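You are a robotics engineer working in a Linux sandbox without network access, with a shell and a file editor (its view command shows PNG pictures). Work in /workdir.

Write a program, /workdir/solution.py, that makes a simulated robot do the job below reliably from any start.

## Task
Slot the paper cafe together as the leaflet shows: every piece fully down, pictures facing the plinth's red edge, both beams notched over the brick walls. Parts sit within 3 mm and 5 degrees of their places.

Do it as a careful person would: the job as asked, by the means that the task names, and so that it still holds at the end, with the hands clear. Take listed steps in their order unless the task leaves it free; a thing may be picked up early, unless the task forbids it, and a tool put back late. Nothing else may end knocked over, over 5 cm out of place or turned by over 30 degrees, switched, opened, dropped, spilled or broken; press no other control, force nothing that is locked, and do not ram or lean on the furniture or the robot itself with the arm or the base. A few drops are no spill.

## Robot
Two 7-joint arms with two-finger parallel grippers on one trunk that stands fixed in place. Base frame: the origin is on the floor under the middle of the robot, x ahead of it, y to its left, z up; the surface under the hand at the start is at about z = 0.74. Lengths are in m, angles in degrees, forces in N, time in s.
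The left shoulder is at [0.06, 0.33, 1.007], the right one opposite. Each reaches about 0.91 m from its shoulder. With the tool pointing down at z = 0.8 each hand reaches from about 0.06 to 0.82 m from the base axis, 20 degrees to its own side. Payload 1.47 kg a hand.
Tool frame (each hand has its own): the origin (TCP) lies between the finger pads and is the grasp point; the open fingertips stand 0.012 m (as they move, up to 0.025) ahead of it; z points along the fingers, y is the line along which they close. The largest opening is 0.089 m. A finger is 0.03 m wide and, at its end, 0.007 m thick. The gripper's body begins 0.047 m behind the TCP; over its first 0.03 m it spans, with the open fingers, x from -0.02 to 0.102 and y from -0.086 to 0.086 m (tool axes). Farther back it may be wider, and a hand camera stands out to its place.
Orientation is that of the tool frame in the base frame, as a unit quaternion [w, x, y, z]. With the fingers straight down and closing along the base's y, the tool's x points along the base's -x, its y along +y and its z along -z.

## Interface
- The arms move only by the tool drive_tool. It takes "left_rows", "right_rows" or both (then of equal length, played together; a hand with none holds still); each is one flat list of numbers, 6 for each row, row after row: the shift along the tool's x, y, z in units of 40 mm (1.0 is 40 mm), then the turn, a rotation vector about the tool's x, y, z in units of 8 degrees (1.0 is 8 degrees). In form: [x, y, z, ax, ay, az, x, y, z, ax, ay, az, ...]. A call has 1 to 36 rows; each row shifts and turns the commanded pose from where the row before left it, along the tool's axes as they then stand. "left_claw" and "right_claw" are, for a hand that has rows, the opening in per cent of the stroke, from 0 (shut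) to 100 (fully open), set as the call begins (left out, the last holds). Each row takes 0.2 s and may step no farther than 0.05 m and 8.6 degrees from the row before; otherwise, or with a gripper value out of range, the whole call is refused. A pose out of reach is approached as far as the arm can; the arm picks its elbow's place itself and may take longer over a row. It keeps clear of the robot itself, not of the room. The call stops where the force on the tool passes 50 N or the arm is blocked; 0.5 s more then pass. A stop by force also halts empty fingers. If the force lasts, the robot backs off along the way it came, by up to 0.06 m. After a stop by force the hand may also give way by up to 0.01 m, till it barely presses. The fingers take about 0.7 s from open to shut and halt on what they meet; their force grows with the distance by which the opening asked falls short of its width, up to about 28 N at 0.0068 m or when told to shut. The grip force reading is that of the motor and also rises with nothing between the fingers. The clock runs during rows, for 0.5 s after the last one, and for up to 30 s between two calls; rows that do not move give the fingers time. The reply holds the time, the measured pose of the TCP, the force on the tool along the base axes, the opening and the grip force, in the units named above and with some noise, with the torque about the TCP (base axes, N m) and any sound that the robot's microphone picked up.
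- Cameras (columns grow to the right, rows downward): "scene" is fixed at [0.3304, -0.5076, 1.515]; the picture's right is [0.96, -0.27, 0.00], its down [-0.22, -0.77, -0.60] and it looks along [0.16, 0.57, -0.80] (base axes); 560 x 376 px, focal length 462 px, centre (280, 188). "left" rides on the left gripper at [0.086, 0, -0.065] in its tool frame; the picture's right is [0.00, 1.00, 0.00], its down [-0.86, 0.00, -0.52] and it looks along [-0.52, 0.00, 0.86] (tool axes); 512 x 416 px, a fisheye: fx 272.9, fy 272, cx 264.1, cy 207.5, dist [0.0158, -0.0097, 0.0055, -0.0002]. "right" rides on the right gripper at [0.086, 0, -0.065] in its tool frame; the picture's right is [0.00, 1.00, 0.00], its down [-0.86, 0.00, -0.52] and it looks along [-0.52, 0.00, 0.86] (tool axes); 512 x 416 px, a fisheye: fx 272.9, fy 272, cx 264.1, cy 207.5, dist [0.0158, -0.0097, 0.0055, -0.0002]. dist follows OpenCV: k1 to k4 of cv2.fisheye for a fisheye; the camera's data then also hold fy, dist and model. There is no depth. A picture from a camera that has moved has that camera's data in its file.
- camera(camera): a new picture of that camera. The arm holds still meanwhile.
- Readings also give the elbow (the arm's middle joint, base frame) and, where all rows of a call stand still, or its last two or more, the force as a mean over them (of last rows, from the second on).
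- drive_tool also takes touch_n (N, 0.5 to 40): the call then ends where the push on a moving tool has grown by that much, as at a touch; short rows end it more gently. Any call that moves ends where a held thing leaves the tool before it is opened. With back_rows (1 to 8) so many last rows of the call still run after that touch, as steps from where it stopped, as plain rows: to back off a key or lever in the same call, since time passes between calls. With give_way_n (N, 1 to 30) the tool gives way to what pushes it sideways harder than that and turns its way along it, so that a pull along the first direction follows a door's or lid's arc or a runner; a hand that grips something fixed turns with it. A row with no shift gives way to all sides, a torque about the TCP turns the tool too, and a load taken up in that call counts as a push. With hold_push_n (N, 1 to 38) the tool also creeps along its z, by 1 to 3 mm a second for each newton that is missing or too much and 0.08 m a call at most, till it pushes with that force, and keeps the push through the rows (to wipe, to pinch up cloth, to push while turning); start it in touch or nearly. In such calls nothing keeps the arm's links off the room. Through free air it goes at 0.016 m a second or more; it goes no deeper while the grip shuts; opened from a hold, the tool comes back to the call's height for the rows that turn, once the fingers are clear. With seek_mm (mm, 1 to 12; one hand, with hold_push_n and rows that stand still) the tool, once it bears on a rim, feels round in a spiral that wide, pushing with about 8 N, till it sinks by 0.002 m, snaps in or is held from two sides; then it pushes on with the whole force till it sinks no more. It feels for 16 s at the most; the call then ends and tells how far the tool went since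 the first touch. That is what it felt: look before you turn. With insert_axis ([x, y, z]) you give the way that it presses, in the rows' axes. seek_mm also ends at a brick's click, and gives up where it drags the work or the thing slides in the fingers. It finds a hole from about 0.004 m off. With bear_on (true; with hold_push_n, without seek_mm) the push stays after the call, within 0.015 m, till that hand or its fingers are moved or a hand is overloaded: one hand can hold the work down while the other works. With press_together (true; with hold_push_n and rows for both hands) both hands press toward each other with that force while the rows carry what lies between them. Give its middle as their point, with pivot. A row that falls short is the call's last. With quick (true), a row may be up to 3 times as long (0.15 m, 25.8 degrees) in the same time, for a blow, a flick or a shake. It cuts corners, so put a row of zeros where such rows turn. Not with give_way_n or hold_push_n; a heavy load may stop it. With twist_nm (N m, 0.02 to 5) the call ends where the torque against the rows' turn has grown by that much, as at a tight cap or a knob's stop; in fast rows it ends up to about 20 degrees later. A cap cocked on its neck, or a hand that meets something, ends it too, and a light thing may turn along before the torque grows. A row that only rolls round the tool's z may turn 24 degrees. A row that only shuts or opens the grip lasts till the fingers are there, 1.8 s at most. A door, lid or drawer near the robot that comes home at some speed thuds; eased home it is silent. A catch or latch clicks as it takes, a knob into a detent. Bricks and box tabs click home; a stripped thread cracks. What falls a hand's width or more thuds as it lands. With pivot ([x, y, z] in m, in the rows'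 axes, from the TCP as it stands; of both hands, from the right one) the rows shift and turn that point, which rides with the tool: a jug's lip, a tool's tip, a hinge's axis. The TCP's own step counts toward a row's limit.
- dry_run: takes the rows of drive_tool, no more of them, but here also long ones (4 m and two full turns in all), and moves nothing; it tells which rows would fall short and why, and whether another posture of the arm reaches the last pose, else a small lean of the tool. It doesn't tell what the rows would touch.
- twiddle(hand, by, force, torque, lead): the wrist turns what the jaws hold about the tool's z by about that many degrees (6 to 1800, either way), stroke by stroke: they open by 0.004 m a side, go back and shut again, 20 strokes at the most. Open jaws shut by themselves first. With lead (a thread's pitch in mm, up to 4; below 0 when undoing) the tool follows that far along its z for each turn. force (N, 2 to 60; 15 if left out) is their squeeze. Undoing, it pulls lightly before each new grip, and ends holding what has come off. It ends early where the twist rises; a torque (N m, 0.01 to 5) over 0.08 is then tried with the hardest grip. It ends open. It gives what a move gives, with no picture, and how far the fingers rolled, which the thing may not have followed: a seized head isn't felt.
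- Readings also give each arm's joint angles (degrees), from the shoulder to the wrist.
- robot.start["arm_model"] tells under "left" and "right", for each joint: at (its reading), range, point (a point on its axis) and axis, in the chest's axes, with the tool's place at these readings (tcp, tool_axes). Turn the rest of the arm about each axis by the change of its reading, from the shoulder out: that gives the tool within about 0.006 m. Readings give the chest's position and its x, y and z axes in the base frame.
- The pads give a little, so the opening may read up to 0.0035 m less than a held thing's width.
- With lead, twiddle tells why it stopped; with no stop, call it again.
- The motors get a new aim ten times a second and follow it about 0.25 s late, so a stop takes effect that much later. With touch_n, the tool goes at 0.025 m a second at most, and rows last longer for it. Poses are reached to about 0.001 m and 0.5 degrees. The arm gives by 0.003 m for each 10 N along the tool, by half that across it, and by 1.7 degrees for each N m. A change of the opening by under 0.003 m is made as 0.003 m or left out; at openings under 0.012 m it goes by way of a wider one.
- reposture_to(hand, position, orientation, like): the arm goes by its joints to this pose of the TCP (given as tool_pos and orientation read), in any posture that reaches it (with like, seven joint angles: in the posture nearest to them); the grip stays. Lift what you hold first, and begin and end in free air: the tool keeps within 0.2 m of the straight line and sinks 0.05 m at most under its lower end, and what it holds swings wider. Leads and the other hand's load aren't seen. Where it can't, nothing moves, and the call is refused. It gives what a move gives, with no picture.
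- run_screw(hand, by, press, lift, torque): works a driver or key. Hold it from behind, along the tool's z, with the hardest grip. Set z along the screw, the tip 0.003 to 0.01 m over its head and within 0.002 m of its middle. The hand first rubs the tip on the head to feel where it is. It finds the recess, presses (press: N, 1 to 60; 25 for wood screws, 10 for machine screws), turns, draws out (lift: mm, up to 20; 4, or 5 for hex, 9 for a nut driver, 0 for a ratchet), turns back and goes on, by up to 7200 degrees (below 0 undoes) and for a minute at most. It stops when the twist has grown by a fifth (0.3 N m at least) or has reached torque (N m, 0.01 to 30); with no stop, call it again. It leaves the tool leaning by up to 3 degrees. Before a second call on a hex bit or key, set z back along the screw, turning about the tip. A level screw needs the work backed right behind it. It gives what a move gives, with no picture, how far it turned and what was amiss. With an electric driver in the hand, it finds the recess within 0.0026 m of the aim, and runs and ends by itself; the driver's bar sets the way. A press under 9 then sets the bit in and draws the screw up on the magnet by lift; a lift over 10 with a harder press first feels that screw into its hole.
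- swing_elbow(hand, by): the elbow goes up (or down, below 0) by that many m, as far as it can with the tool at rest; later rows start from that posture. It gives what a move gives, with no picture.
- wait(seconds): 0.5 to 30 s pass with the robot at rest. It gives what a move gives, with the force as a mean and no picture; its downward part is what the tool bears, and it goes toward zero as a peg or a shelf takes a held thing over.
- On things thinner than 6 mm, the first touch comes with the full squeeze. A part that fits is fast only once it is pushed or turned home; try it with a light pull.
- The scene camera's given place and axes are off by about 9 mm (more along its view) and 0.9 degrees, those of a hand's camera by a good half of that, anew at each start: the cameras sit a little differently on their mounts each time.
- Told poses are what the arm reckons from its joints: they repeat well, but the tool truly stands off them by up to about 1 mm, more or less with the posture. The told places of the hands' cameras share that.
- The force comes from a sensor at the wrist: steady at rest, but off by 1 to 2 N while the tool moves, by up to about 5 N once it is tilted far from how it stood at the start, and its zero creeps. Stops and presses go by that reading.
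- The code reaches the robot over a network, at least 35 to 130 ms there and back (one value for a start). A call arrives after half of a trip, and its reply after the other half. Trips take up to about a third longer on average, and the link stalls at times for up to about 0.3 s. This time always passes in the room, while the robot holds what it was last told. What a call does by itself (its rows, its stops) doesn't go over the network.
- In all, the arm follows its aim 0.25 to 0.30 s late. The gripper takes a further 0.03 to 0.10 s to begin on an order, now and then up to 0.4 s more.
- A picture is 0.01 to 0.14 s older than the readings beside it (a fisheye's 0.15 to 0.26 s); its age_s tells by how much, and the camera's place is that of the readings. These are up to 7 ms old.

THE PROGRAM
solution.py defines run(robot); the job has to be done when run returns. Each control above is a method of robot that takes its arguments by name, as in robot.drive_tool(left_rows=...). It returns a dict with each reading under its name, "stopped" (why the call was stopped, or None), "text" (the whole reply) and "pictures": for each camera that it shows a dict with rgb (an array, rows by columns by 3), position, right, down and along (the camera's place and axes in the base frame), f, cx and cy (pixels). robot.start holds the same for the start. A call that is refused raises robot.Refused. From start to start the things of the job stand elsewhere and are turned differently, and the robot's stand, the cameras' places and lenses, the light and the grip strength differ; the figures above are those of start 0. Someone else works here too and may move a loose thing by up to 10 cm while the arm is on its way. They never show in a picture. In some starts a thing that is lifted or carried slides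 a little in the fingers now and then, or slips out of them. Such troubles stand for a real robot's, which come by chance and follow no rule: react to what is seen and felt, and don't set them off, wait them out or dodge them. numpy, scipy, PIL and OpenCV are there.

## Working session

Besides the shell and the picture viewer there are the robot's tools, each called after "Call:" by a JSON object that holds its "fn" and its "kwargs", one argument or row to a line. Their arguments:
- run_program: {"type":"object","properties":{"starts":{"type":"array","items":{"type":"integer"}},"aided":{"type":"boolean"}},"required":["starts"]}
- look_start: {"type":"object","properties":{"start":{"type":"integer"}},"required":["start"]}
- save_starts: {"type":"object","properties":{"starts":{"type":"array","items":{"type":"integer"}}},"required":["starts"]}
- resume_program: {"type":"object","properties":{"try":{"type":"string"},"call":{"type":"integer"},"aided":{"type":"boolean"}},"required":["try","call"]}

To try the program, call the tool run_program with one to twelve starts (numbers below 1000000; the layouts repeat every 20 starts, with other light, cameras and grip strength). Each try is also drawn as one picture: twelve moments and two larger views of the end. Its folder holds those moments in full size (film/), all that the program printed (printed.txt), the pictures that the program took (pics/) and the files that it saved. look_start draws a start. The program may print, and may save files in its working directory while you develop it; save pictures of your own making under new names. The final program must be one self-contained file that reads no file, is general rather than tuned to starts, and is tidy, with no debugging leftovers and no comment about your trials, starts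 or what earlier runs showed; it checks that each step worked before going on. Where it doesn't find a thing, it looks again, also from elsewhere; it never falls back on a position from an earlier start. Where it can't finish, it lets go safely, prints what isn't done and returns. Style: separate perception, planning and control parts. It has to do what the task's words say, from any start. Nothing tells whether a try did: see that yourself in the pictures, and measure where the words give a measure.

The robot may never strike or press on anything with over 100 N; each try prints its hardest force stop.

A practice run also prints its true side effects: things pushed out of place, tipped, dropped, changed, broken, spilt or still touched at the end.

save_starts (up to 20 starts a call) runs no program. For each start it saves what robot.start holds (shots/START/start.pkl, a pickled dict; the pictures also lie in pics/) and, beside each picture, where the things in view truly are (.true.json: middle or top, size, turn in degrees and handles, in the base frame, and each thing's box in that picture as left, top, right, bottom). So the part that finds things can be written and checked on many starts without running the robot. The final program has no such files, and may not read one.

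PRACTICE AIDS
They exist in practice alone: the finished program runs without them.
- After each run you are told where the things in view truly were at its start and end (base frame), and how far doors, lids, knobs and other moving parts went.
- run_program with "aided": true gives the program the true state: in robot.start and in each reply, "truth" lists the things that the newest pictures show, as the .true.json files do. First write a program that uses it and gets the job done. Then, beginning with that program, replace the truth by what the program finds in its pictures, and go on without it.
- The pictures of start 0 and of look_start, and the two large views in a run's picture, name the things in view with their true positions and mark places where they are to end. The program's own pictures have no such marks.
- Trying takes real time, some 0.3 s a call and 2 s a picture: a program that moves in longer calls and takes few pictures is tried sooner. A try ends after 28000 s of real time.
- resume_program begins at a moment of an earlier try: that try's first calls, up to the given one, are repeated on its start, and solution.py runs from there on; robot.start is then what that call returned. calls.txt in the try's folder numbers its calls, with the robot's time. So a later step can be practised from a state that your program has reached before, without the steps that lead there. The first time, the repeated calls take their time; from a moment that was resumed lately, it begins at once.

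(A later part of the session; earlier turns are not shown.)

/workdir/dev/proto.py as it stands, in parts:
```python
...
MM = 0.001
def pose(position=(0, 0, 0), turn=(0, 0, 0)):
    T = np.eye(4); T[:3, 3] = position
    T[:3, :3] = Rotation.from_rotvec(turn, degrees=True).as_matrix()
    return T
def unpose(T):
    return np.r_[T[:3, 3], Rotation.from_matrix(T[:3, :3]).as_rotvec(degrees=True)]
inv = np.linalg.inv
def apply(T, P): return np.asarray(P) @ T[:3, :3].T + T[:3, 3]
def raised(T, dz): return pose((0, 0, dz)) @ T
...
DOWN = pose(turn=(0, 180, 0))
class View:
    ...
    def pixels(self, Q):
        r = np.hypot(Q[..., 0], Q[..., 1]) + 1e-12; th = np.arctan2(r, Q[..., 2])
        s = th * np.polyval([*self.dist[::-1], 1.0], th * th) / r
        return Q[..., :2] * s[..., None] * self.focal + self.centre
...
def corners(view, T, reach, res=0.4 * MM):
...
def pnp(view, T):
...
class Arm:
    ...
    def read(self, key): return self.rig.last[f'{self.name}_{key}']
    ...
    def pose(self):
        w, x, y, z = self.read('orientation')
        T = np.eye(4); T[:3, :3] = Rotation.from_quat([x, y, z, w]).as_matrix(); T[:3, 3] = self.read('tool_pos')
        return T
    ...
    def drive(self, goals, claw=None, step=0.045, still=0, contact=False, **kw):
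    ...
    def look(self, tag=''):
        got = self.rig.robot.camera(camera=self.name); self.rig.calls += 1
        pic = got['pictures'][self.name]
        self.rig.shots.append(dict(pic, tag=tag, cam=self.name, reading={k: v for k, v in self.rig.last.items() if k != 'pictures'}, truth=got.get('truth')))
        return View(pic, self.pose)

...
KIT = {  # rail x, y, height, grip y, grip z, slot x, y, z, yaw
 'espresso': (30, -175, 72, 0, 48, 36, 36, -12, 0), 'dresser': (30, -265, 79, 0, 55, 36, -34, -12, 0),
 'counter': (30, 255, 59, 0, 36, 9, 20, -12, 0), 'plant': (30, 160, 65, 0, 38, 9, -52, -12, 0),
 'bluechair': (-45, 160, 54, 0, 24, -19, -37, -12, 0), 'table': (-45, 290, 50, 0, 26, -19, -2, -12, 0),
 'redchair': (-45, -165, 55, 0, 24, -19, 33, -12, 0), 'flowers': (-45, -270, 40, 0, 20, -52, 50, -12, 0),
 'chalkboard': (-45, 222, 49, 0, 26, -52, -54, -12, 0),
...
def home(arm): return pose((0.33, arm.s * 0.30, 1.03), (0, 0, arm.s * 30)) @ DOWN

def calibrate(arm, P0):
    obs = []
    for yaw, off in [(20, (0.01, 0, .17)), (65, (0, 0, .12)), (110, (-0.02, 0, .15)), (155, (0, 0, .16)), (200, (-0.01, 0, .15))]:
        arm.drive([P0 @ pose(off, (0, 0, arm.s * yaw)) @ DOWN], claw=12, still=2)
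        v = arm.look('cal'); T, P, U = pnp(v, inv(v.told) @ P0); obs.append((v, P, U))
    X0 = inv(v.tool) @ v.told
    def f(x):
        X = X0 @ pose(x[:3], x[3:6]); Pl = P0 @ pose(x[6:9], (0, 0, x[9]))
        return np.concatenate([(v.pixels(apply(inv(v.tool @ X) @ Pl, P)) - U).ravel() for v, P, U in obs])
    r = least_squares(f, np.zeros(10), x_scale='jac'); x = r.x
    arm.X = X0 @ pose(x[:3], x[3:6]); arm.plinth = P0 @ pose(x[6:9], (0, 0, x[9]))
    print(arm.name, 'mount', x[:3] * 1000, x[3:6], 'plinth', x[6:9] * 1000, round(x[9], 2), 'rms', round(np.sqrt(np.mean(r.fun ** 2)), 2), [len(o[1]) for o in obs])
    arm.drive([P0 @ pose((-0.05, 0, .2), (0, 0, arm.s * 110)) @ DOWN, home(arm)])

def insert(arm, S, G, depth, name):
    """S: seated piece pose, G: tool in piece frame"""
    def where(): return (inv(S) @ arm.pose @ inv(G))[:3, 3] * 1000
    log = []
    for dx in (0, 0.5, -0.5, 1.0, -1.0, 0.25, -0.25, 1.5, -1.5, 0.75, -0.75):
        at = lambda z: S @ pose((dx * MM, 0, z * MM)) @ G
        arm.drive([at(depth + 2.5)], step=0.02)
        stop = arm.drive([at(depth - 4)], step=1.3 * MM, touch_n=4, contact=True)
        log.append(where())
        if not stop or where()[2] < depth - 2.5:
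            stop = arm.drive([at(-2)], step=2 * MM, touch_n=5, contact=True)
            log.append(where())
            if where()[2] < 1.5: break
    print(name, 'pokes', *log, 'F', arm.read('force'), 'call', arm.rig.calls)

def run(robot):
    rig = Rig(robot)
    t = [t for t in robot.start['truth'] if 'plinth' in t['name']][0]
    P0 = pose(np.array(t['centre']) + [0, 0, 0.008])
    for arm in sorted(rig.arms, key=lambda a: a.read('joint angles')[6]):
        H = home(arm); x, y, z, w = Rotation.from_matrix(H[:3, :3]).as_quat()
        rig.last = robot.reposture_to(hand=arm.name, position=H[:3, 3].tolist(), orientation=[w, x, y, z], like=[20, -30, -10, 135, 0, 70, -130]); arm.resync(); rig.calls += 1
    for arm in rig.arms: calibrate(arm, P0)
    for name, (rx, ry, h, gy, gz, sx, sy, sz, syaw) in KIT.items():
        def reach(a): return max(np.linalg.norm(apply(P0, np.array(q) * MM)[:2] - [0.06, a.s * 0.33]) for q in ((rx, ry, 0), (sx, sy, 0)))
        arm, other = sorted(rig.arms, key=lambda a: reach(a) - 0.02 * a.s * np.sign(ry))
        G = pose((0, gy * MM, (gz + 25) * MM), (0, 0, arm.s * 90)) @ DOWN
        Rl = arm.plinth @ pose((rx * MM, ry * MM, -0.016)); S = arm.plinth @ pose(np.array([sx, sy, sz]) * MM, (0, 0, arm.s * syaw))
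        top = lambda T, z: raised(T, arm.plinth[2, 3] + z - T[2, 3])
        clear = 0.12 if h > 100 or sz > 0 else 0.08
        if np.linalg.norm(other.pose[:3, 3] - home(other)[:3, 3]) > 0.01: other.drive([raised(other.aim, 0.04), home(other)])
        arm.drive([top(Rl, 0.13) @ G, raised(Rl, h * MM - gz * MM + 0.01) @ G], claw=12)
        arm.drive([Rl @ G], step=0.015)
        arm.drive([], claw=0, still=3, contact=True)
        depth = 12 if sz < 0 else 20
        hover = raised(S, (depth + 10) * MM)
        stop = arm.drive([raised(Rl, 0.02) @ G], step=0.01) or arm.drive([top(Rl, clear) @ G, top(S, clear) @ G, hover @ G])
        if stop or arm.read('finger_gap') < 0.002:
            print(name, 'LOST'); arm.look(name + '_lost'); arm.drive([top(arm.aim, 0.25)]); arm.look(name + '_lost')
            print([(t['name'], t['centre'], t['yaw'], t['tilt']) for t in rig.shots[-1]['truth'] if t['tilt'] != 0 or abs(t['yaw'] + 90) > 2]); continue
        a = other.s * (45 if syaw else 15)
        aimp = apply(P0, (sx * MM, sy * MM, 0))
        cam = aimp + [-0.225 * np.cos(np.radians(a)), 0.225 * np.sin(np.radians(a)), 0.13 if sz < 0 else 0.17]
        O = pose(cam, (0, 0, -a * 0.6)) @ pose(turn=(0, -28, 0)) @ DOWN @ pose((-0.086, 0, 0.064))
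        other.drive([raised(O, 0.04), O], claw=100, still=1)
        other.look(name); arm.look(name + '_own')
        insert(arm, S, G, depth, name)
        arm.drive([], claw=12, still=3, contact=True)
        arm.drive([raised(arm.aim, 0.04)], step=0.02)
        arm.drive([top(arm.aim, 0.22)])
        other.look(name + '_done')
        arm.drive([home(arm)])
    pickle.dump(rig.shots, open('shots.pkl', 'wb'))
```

```bash
cd /workdir; head -12 runs/008_start14/printed.txt | cut -c1-260; python3 -c "
import pickle, cv2, numpy as np
S=pickle.load(open('runs/008_start14/shots.pkl','rb'))
for s in S:
    if s['tag'].endswith('lost'): print(s['tag'], s['cam'], s['reading']['left_finger_gap'], s['reading']['left_grasp_force'])
ims=[]
for t in ('espresso','espresso_own','espresso_done','dresser','counter_lost','plant','plant_own','brickR','brickR_own','striped','awning','awning_own'):
    s=[s for s in S if s['tag']==t][0]; i=s['rgb'][::-1,::-1,::-1]
    i=np.ascontiguousarray((255*(i/255.)**0.8).astype(np.uint8)); cv2.putText(i,t,(5,20),0,0.7,(0,0,255),2); ims.append(i)
cv2.imwrite('view/a.png',np.vstack([np.hstack(ims[r*4:r*4+4]) for r in range(len(ims)//4)]))
"
```

```text
left mount [  2.87  11.9  -17.34] [-0.68  0.63 -0.48] plinth [-0.47  1.03 23.8 ] 0.7 rms 0.25 [56, 56, 58, 61, 61]
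right mount [ 4.29 -0.45 10.58] [-0.3  -0.5   0.72] plinth [ 0.4  -0.19 -6.86] -0.79 rms 0.27 [58, 57, 59, 61, 63]
espresso pokes [ 0.52 -0.31 11.86] [ 0.91  0.09 11.76] [-1.51  0.06  8.26] [-1.1  -0.14  0.26] F [-2.3, -0.7, 3.6] call 39
  off left [-0.04  0.74 -2.47] [443.34 -32.34 880.87]
  off right [-1.33 -1.34 -1.24] [554.93 -74.66 842.64]
dresser pokes [ 0.17  0.   11.36] [ 0.24 -0.37 11.36] [-0.56  0.5  10.76] [ 1.35  0.63 11.46] [-0.43  0.23 10.96] [ 0.69  0.64 11.36] [-0.83 -0.26 10.56] [ 1.62 -0.13 11.16] [-1.28  0.01  7.86] [-1.1   0.7  -0.04] F [-1.0, -0.2, 3.3] call 72
counter LOST
[('espresso machine cutout', [0.556, -0.004, 0.792], -90.0, 3), ('dresser cutout', [0.553, -0.074, 0.795], -90.0, 3)]
plant pokes [ 0.14  0.84 11.5 ] [ 0.74 -0.32 11.6 ] [-0.97  0.05 11.1 ] [ 1.24 -0.52 11.7 ] [-0.97 -0.25  8.7 ] [-0.67  0.25  0.2 ] F [-0.2, 1.0, 3.4] call 104
bluechair pokes [ 0.5   1.17 12.2 ] [ 0.44 -0.25 12.1 ] [-0.99 -0.24  8.1 ] [-0.42 -0.42  0.6 ] F [-1.2, 1.4, 3.5] call 125
table LOST
  off left [-1.39 -0.05 -1.6 ] [ 499.79  -41.65 1040.8 ]
counter_lost left 0.0 23.1
counter_lost left 0.0 23.1
table_lost left 0.0 23.1
table_lost left 0.0 23.1
chalkboard_lost left 0.0 22.5
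chalkboard_lost left 0.0 22.2
brickL_lost left 0.0 22.4
brickL_lost left 0.0 22.8
bunting_lost left 0.0 19.8
bunting_lost left 0.0 20.6
```

View /workdir/view/a.png

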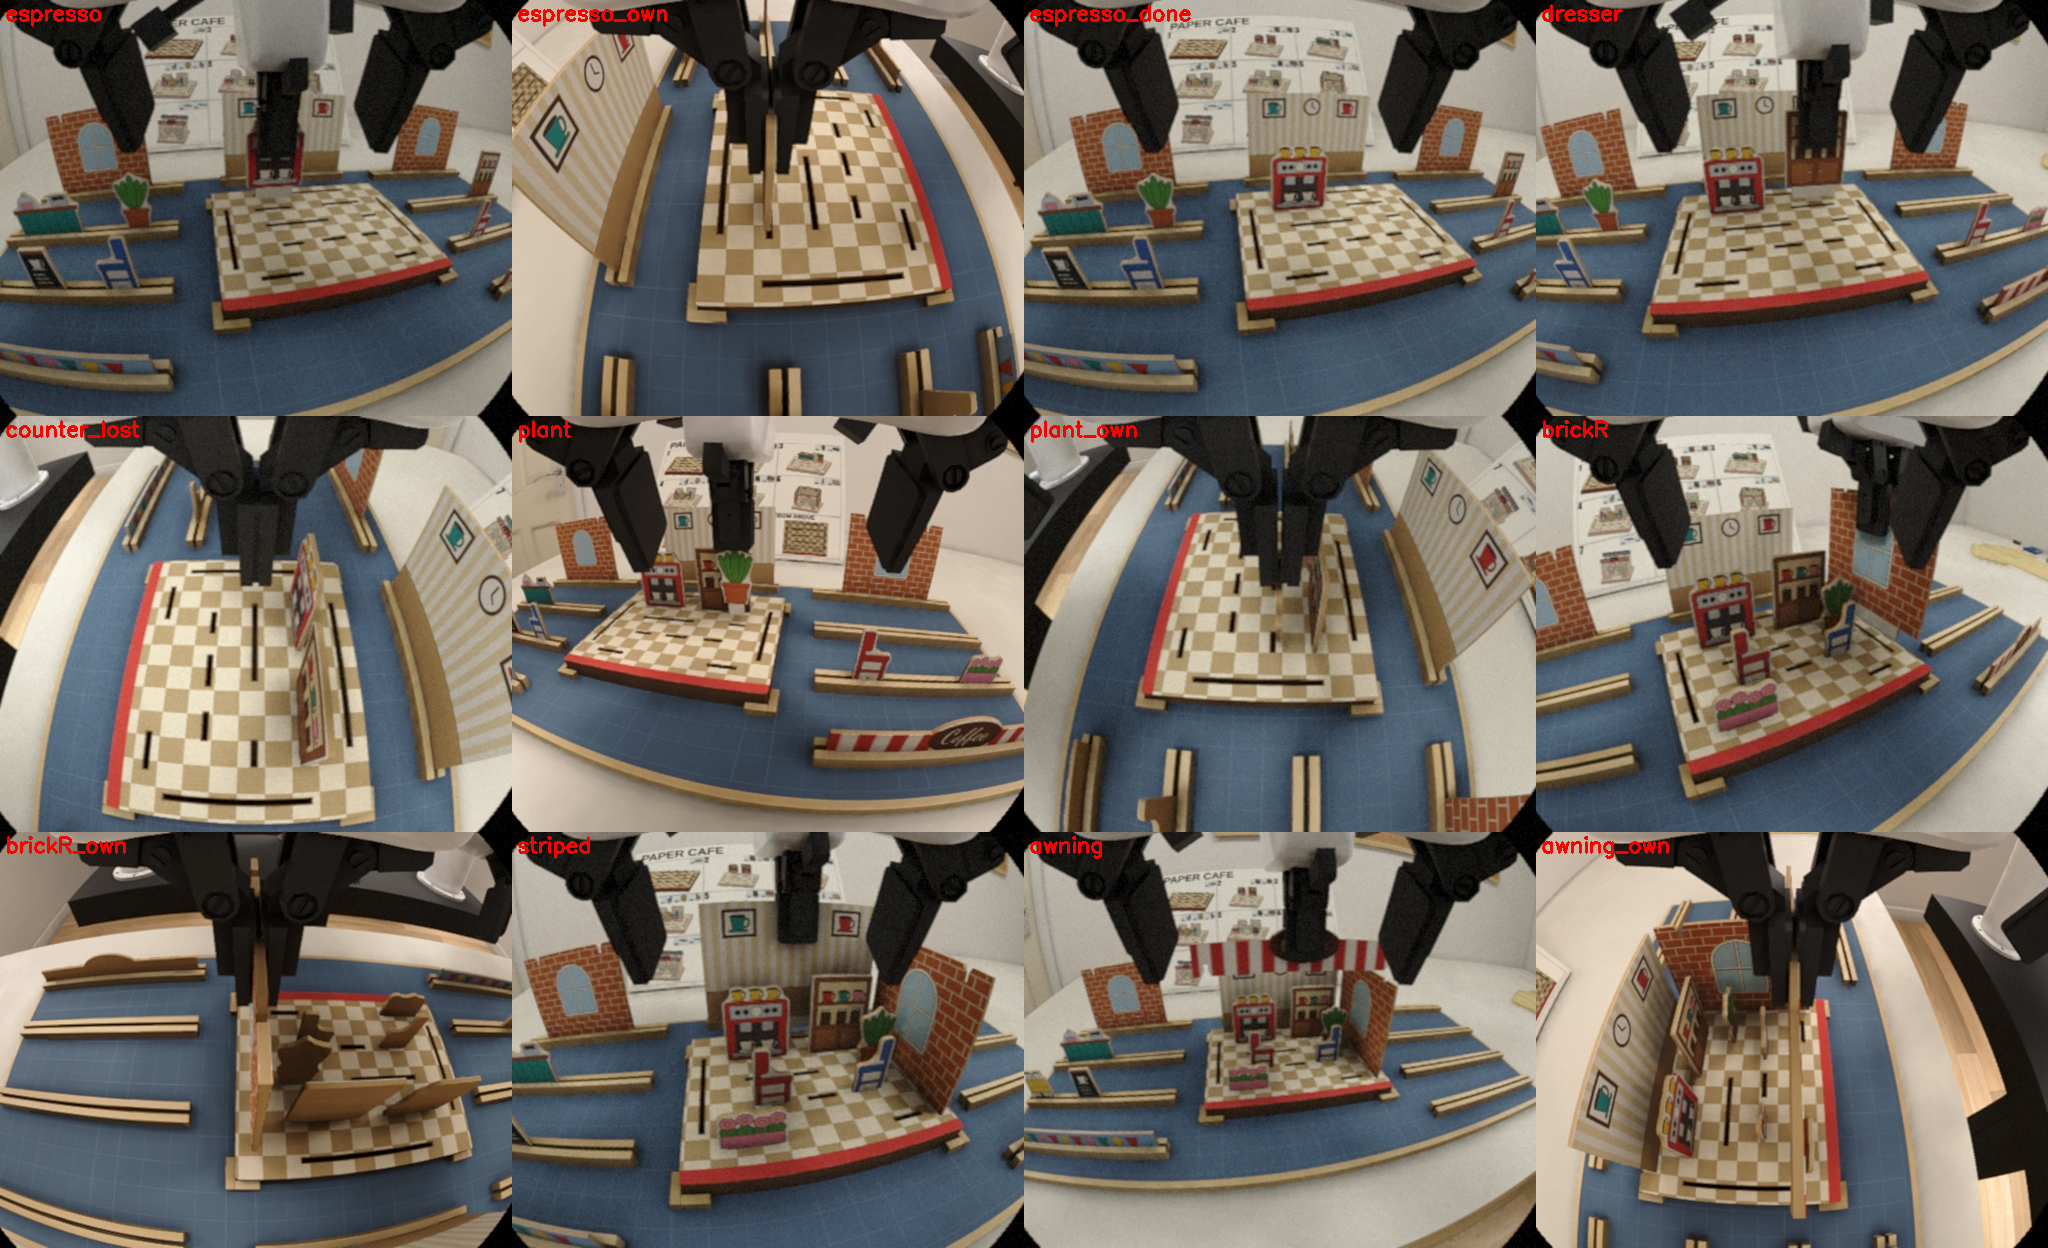

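```bash
cd /workdir; python3 -c "
import pickle, cv2, numpy as np
for i in range(20):
    d=pickle.load(open(f'shots/{i}/start.pkl','rb')); o=[]
    for c in ('left','right'):
        im=d['pictures'][c]['rgb']; g=im.astype(np.float32).mean(2)
        hp=g-cv2.GaussianBlur(g,(0,0),1.5); m=(g>140)
        noise=np.median(np.abs(hp[m]))*1.48
        g1=np.hypot(cv2.Sobel(g,5,1,0),cv2.Sobel(g,5,0,1)); b=cv2.GaussianBlur(g,(0,0),2); g2=np.hypot(cv2.Sobel(b,5,1,0),cv2.Sobel(b,5,0,1))
        sl=(slice(270,340),slice(90,430))
        o.append('%s sharp %.2f noise %.1f white %s'%(c[0],np.percentile(g1[sl],99)/np.percentile(g2[sl],99),noise,np.median(im[m],0).astype(int)))
    print(i,*o,np.round(d['left_joint angles']).astype(int),np.round(d['right_joint angles']).astype(int))
"
```

```text
0 l sharp 2.25 noise 0.9 white [206 199 183] r sharp 2.09 noise 1.1 white [171 166 156] [-64 -42  38 125  24  90 146] [  26    5   12   90   -1   84 -142]
1 l sharp 2.07 noise 1.3 white [177 167 149] r sharp 2.25 noise 1.4 white [171 170 156] [  41   -7  -12  118   -2   69 -150] [  76  -40  -44  126  -26   85 -139]
2 l sharp 2.09 noise 2.3 white [202 187 164] r sharp 1.81 noise 1.6 white [182 170 149] [  75  -48  -40  122  -28   97 -138] [  28   -2    4  111    0   71 -148]
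3 l sharp 2.31 noise 1.8 white [173 160 145] r sharp 1.89 noise 1.0 white [214 197 176] [  27   -7    2  118    0   69 -152] [  78  -35  -47  128  -26   79 -138]
4 l sharp 1.72 noise 2.4 white [196 189 174] r sharp 1.78 noise 2.1 white [197 185 165] [  67  -34  -50  128  -26   77 -151] [  39  -13   -1  114    0   78 -142]
5 l sharp 2.12 noise 0.8 white [177 168 151] r sharp 2.41 noise 1.9 white [181 168 150] [  40  -14  -14  121   -4   72 -153] [  83  -22  -50  120  -18   75 -140]
6 l sharp 1.90 noise 1.4 white [204 189 168] r sharp 2.31 noise 1.3 white [196 175 151] [  37  -22  -15  119   -6   83 -156] [  61  -23  -22  119   -9   82 -138]
7 l sharp 1.79 noise 0.8 white [178 173 163] r sharp 1.81 noise 1.2 white [173 165 152] [  61  -32  -24  122  -12   88 -139] [  58  -25  -20  118   -9   86 -140]
8 l sharp 1.89 noise 1.3 white [192 167 146] r sharp 2.06 noise 1.0 white [205 190 167] [  54  -40  -30  124  -19   92 -150] [  50  -18  -12  115   -4   82 -141]
9 l sharp 1.99 noise 2.1 white [195 191 176] r sharp 1.90 noise 1.0 white [187 175 158] [  39  -18  -15  122   -5   75 -154] [  42   -8  -13  115   -2   73 -150]
10 l sharp 2.15 noise 1.1 white [179 174 159] r sharp 2.20 noise 1.0 white [185 173 158] [  37  -24  -16  125   -7   78 -157] [  60  -21  -21  116   -7   84 -139]
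11 l sharp 2.10 noise 2.4 white [173 164 147] r sharp 2.07 noise 1.1 white [173 162 145] [  41   -7  -12  119   -2   68 -150] [  79  -33  -45  118  -22   87 -140]
12 l sharp 2.31 noise 2.4 white [187 183 174] r sharp 2.22 noise 1.3 white [207 202 189] [ -28   23   45   90  -16   74 -161] [  99  -33  -70  117  -32   77 -140]
13 l sharp 2.10 noise 2.0 white [189 175 157] r sharp 1.95 noise 1.9 white [167 151 132] [  40  -15  -14  116   -4   79 -153] [  43   -8  -14  112   -2   76 -150]
14 l sharp 1.83 noise 2.2 white [175 169 152] r sharp 2.07 noise 1.1 white [202 183 160] [  38  -19  -15  119   -5   80 -155] [  83  -27  -48  116  -20   83 -139]
15 l sharp 2.30 noise 1.3 white [214 198 176] r sharp 2.16 noise 1.1 white [190 173 146] [  36  -26  -16  125   -7   80 -158] [  49  -18  -11  117   -3   80 -141]
16 l sharp 2.02 noise 0.8 white [184 174 159] r sharp 1.90 noise 2.6 white [193 182 166] [  69  -47  -48  119  -33   95 -151] [  28    0    5  109    0   71 -147]
17 l sharp 1.96 noise 2.6 white [190 177 159] r sharp 1.81 noise 1.4 white [199 189 171] [  40  -15  -14  116   -4   78 -153] [  82  -31  -48  121  -23   81 -138]
18 l sharp 1.82 noise 1.3 white [199 185 163] r sharp 1.96 noise 1.9 white [201 183 164] [  73  -48  -58  129  -39   83 -149] [  38  -11    1  113    0   77 -141]
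19 l sharp 2.16 noise 1.9 white [218 193 166] r sharp 2.29 noise 1.6 white [206 190 170] [  39  -13  -14  126   -3   67 -153] [  75  -42  -40  120  -26   94 -139]
```

```bash
cd /workdir/dev && python3 - <<'EOF'
s=open('proto.py').read()
a=s.index('def calibrate'); b=s.index('def insert')
s=s[:a]+'''def calibrate(arm, P0):
    obs = []
    for x, y, z, yaw, tilt in [(-.07, .09, .13, 10, -20), (.01, .0, .15, 25, 0), (-.09, .01, .12, 85, 0), (.02, .02, .12, 95, 0), (-.02, .06, .10, 110, 22),
                               (-.03, -.02, .12, 135, -18), (-.03, .09, .13, 170, 0), (-.01, .0, .12, 200, 15)]:
        arm.drive([P0 @ pose((x, arm.s * y, z), (0, 0, arm.s * yaw)) @ pose(turn=(0, tilt, 0)) @ DOWN], claw=12, still=1)
        v = arm.look('cal'); T, P, U = pnp(v, inv(v.told) @ P0); obs.append((v, T, len(P)))
    X0 = inv(v.tool) @ v.told
    W = np.array([.25 * MM] * 3 + [.15, .15, .08])
    def f(x):
        X = X0 @ pose(x[:3], x[3:6]); Pl = P0 @ pose(x[6:9], (0, 0, x[9]))
        return np.concatenate([unpose(inv(Pl) @ v.tool @ X @ T) / W for v, T, n in obs])
    r = least_squares(f, np.zeros(10), x_scale='jac'); x = r.x
    arm.X = X0 @ pose(x[:3], x[3:6]); arm.plinth = P0 @ pose(x[6:9], (0, 0, x[9]))
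    print(arm.name, 'mount', x[:3] * 1000, x[3:6], 'plinth', x[6:9] * 1000, round(x[9], 2), 'rms', np.sqrt(np.mean(r.fun.reshape(-1, 6) ** 2, 0)), [o[2] for o in obs])
    arm.drive([P0 @ pose((-0.05, 0, .2), (0, 0, arm.s * 110)) @ DOWN, home(arm)])

def refind(arm, tag):
    v = arm.look(tag); C = v.tool @ arm.X
    P, U = corners(v, inv(C) @ arm.plinth, 3 * MM)
    r = least_squares(lambda d: (v.pixels(apply(inv(C) @ arm.plinth @ pose(d[:3], (0, 0, d[3])), P)) - U).ravel(), np.zeros(4), loss='soft_l1', f_scale=0.2, x_scale='jac')
    print('  refind', len(P), r.x[:3] * 1000, round(r.x[3], 2), round(np.sqrt(np.mean(r.fun ** 2)), 2))
    arm.plinth = arm.plinth @ pose(r.x[:3], (0, 0, r.x[3]))

'''+s[b:]
s=s.replace("""        other.look(name); arm.look(name + '_own')
""","""        other.look(name); refind(arm, name + '_own')
        S = arm.plinth @ pose(np.array([sx, sy, sz]) * MM, (0, 0, arm.s * syaw))
        near = min(rig.shots[-2]['truth'], key=lambda t: np.linalg.norm(t['centre'] - apply(arm.pose @ inv(G), (0, 0, h * MM / 2))))
        print('  inhand', near['name'], apply(G @ inv(arm.pose), near['centre']) * 1000 - [0, 0, h / 2], near['tilt'])
""")
open('proto.py','w').write(s)
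s=s.replace("""    for name, (rx, ry, h, gy, gz, sx, sy, sz, syaw) in KIT.items():
""","""    def lookat(arm, cam, tilt, tag, yaw=0):
        O = pose(cam, (0, 0, yaw)) @ pose(turn=(0, tilt, 0)) @ DOWN @ pose((-0.086, 0, 0.064))
        arm.drive([O], claw=100, still=1); arm.look(tag)
        rig.shots[-1]['X'] = arm.X; rig.shots[-1]['plinth'] = arm.plinth
    for arm in rig.arms:
        for name, (rx, ry, h, gy, gz, sx, sy, sz, syaw) in sorted(KIT.items(), key=lambda k: (-k[1][0], k[1][1])):
            if (ry > 0) != (arm.s > 0): continue
            p = apply(P0, (rx * MM, ry * MM, 0)); d = 0.14 if h > 100 else 0.115; z = {120: .165, 127: .165, 30: .115, -45: .10, -110: .10}[rx]
            lookat(arm, p + [-d, 0.01, z], -25, name + '_rail', 4); lookat(arm, p + [-d - 0.005, -0.01, z], -25, name + '_rail', -4)
        arm.drive([raised(arm.aim, 0.1), home(arm)])
    for name, (rx, ry, h, gy, gz, sx, sy, sz, syaw) in KIT.items():
""")
s=s.replace("""        stop = arm.drive([raised(Rl, 0.02) @ G], step=0.01) or""","""        arm.drive([raised(Rl, 0.02) @ G], step=0.01); arm.drive([top(Rl, 0.13) @ G])
        far = 0.175 if h < 100 and sz < 0 else 0.2
        show = pose((0.32 + far, 0.0, 0.95 - h * MM / 2))
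        arm.drive([show @ G])
        for dy, dz, yaw in ((0.03, 0.02, -8), (0.0, 0.045, 3), (-0.03, 0.03, 8)):
            lookat(other, (0.32, dy, 0.95 + dz), -50, name + '_show', yaw); rig.shots[-1]['piece'] = arm.pose @ inv(G)
        other.drive([home(other)])
        stop = False or""").replace("arm.drive([top(Rl, clear) @ G, top(S, clear) @ G, hover @ G])","arm.drive([top(S, 0.125) @ G, hover @ G])")
open('ex5.py','w').write(s)
EOF
cp ex5.py ../solution.py
```

```text
(no output)
```

Call:
{"fn": "run_program", "kwargs": {
  "starts": [10],
  "aided": true
}}

```text
start 10: the program ran to its end; ended at 773 s after 580 calls; force stops 0; side effects: none; picture: runs/009_start10/film.png
truly, at the start (base frame, m): espresso machine cutout middle [0.45, -0.165, 0.787], turned -90.0 degrees; dresser cutout middle [0.45, -0.255, 0.79], turned -90.0 degrees; counter cutout middle [0.45, 0.265, 0.781], turned -90.0 degrees; pot plant cutout middle [0.45, 0.17, 0.783], turned -90.0 degrees; red chair cutout middle [0.375, -0.155, 0.778], turned -90.0 degrees; round table cutout middle [0.375, 0.3, 0.776], turned -90.0 degrees; blue chair cutout middle [0.375, 0.17, 0.778], turned -90.0 degrees; flower box cutout middle [0.375, -0.26, 0.771], turned -90.0 degrees; chalkboard cutout middle [0.375, 0.232, 0.775], turned -90.0 degrees; striped wall cutout middle [0.547, 0.01, 0.807], turned -90.0 degrees; brick wall cutout middle [0.54, 0.232, 0.807], turned -90.0 degrees; brick wall cutout middle [0.54, -0.212, 0.807], turned -90.0 degrees; bunting beam cutout middle [0.31, 0.232, 0.764], turned -90.0 degrees; awning beam cutout middle [0.31, -0.212, 0.77], turned -90.0 degrees; chequered plinth middle [0.42, 0.01, 0.759], turned -90.0 degrees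; blue project board middle [0.425, 0.01, 0.751], turned -90.0 degrees
truly, at the end (base frame, m): espresso machine cutout middle [0.457, 0.047, 0.792], turned -90.0 degrees; dresser cutout middle [0.456, -0.023, 0.795], turned -90.0 degrees; counter cutout middle [0.43, 0.03, 0.785], turned -90.0 degrees; pot plant cutout middle [0.429, -0.041, 0.788], turned -90.0 degrees; red chair cutout middle [0.401, 0.044, 0.783], turned -90.0 degrees; round table cutout middle [0.401, 0.008, 0.78], turned -90.0 degrees; blue chair cutout middle [0.401, -0.026, 0.783], turned -90.0 degrees; flower box cutout middle [0.369, 0.061, 0.776], turned -90.0 degrees; chalkboard cutout middle [0.368, -0.043, 0.78], turned -90.0 degrees; striped wall cutout middle [0.485, 0.01, 0.811], turned -90.0 degrees; brick wall cutout middle [0.421, 0.093, 0.811], turned 0.0 degrees; brick wall cutout middle [0.42, -0.069, 0.811], turned 180.0 degrees; bunting beam cutout middle [0.46, 0.01, 0.865], turned -90.0 degrees; awning beam cutout middle [0.38, 0.01, 0.871], turned -90.0 degrees; chequered plinth middle [0.42, 0.011, 0.759], turned -90.0 degrees; blue project board middle [0.426, 0.01, 0.751], turned -90.0 degrees
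1, 3.3] call 335
  off left [ 1.21 -0.08 -1.74] [423.29  15.48 994.74]
  refind 19 [-0.49  0.14  0.12] -0.04 0.32
  inhand flower box cutout [-0.26  1.47  0.5 ] 0
flowers pokes [-0.26 -0.29  7.84] [-0.05  0.11  0.64] F [-0.6, 0.2, 0.6] call 361
  refind 17 [-0.21  0.41  0.39] 0.11 0.2
  inhand chalkboard cutout [-0.24  1.14 -1.8 ] 0
chalkboard pokes [ 0.39 -1.02  9.31] [ 0.12 -0.35  0.31] F [0.3, 0.6, 4.2] call 386
  off left [1.7 0.9 0.6] [ 520.   -0. 1004.]
  off right [ 0.21  0.32 -2.64] [423.29  15.48 994.74]
  off left [-1.39 -1.27  0.01] [419.39  90.07 888.39]
  refind 16 [ 0.66  0.69 -0.66] -0.04 0.26
  inhand brick wall cutout [-0.22 -0.01 -1.4 ] 0
brickL pokes [-0.4  -0.12  7.77] [-0.62 -0.62  1.28] F [-0.4, 0.0, 0.6] call 412
  refind 7 [-0.46  1.24 -1.23] -0.09 0.26
  inhand brick wall cutout [0.2  1.89 1.2 ] 0
brickR pokes [ 0.15 -0.31  7.46] [-0.23 -0.67  1.26] F [-0.8, -0.1, 0.9] call 437
  refind 5 [-0.24 -0.27 -0.18] -0.32 0.2
  inhand striped wall cutout [-0.46  0.3  -1.2 ] 0
striped pokes [-1.25 -0.27 12.15] [0.37 0.03 8.85] [ 0.88 -0.06  0.65] F [-0.8, -0.1, 3.0] call 464
  off left [-1.4 -1.3 -0.1] [ 330.  300. 1030.]
  off right [-0.99 -0.38 -1.94] [423.29  15.48 994.74]
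  refind 15 [1.11 0.03 0.46] 0.19 0.28
  inhand bunting beam cutout [-0.07 -1.5  -0.7 ] 0
bunting pokes [ 0.45  0.2  16.29] [0.41 0.17 4.39] [ 0.17 -0.42 15.59] [ 0.58 -0.39  3.69] [-0.18  0.13 15.99] [-0.48 -0.06  4.09] [ 1.35  0.   15.89] [ 0.71 -0.34  3.79] [-0.94 -0.12 15.79] [-0.43 -0.2   3.89] [ 0.26  0.41 16.09] [ 0.26 -0.4   3.89] [ 0.26  0.3  15.29] [ 0.26 -0.09  3.89] [ 1.01 -0.48 16.19] [ 0.75 -0.6   3.89] [-1.33  0.38 15.39] [-1.13  0.1   3.99] [ 0.77  0.59 16.09] [ 0.57 -0.21  3.99] [-0.76  0.31 15.79] [ 0.04 -0.4   3.69] F [0.0, 0.1, 0.2] call 520
  off left [ -0.26   4.14 -11.04] [ 424.16    5.46 1019.74]
  off left [ 0.71 25.28  3.86] [ 423.29  -15.48 1004.74]
  off left [-1.74  0.74 -1.77] [267.34  51.66 920.87]
  refind 23 [ 1.37 -0.83 -0.36] -0.39 0.32
  inhand awning beam cutout [-0.47 -0.73  2.4 ] 0
awning pokes [ 0.12  0.79 16.22] [0.46 0.67 9.22] [ 0.94  0.28 16.02] [0.36 0.22 8.52] [ 0.17 -0.48 16.02] [0.41 0.2  7.12] [ 0.43  0.56 15.82] [0.22 0.81 4.82] [-0.42  0.22 15.52] [-0.56  0.42  4.62] [ 0.37 -0.18 15.12] [0.72 0.93 4.92] [-0.23 -0.11 15.12] [0.5  0.68 4.92] [ 0.8  -0.78 15.82] [0.56 0.36 4.52] [-1.79 -0.67 15.82] [-1.13 -0.16  4.52] [ 0.94 -0.26 15.72] [1.04 0.28 4.72] [-0.59 -0.14 15.92] [-1.05 -0.05  4.32] F [-0.8, 0.2, 0.7] call 575
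```

```bash
cd /workdir; ls; ls dev runs runs/009_start10 | head -80; wc -l dev/*.py
```

```text
dev
pics
runs
shots
solution.py
start0
view
dev:
base.py
cal.py
ex1.py
ex2.py
ex3.py
ex4.py
ex5.py
proto.py

runs:
002_start11
003_start0
004_start0
005_start0
006_start0
007_start12
008_start14
009_start10

runs/009_start10:
calls.txt
film
film.png
pics
printed.txt
shots.pkl
solution.py
  108 dev/base.py
   49 dev/cal.py
   27 dev/ex1.py
   33 dev/ex2.py
   26 dev/ex3.py
   50 dev/ex4.py
  216 dev/ex5.py
  199 dev/proto.py
  708 total
```

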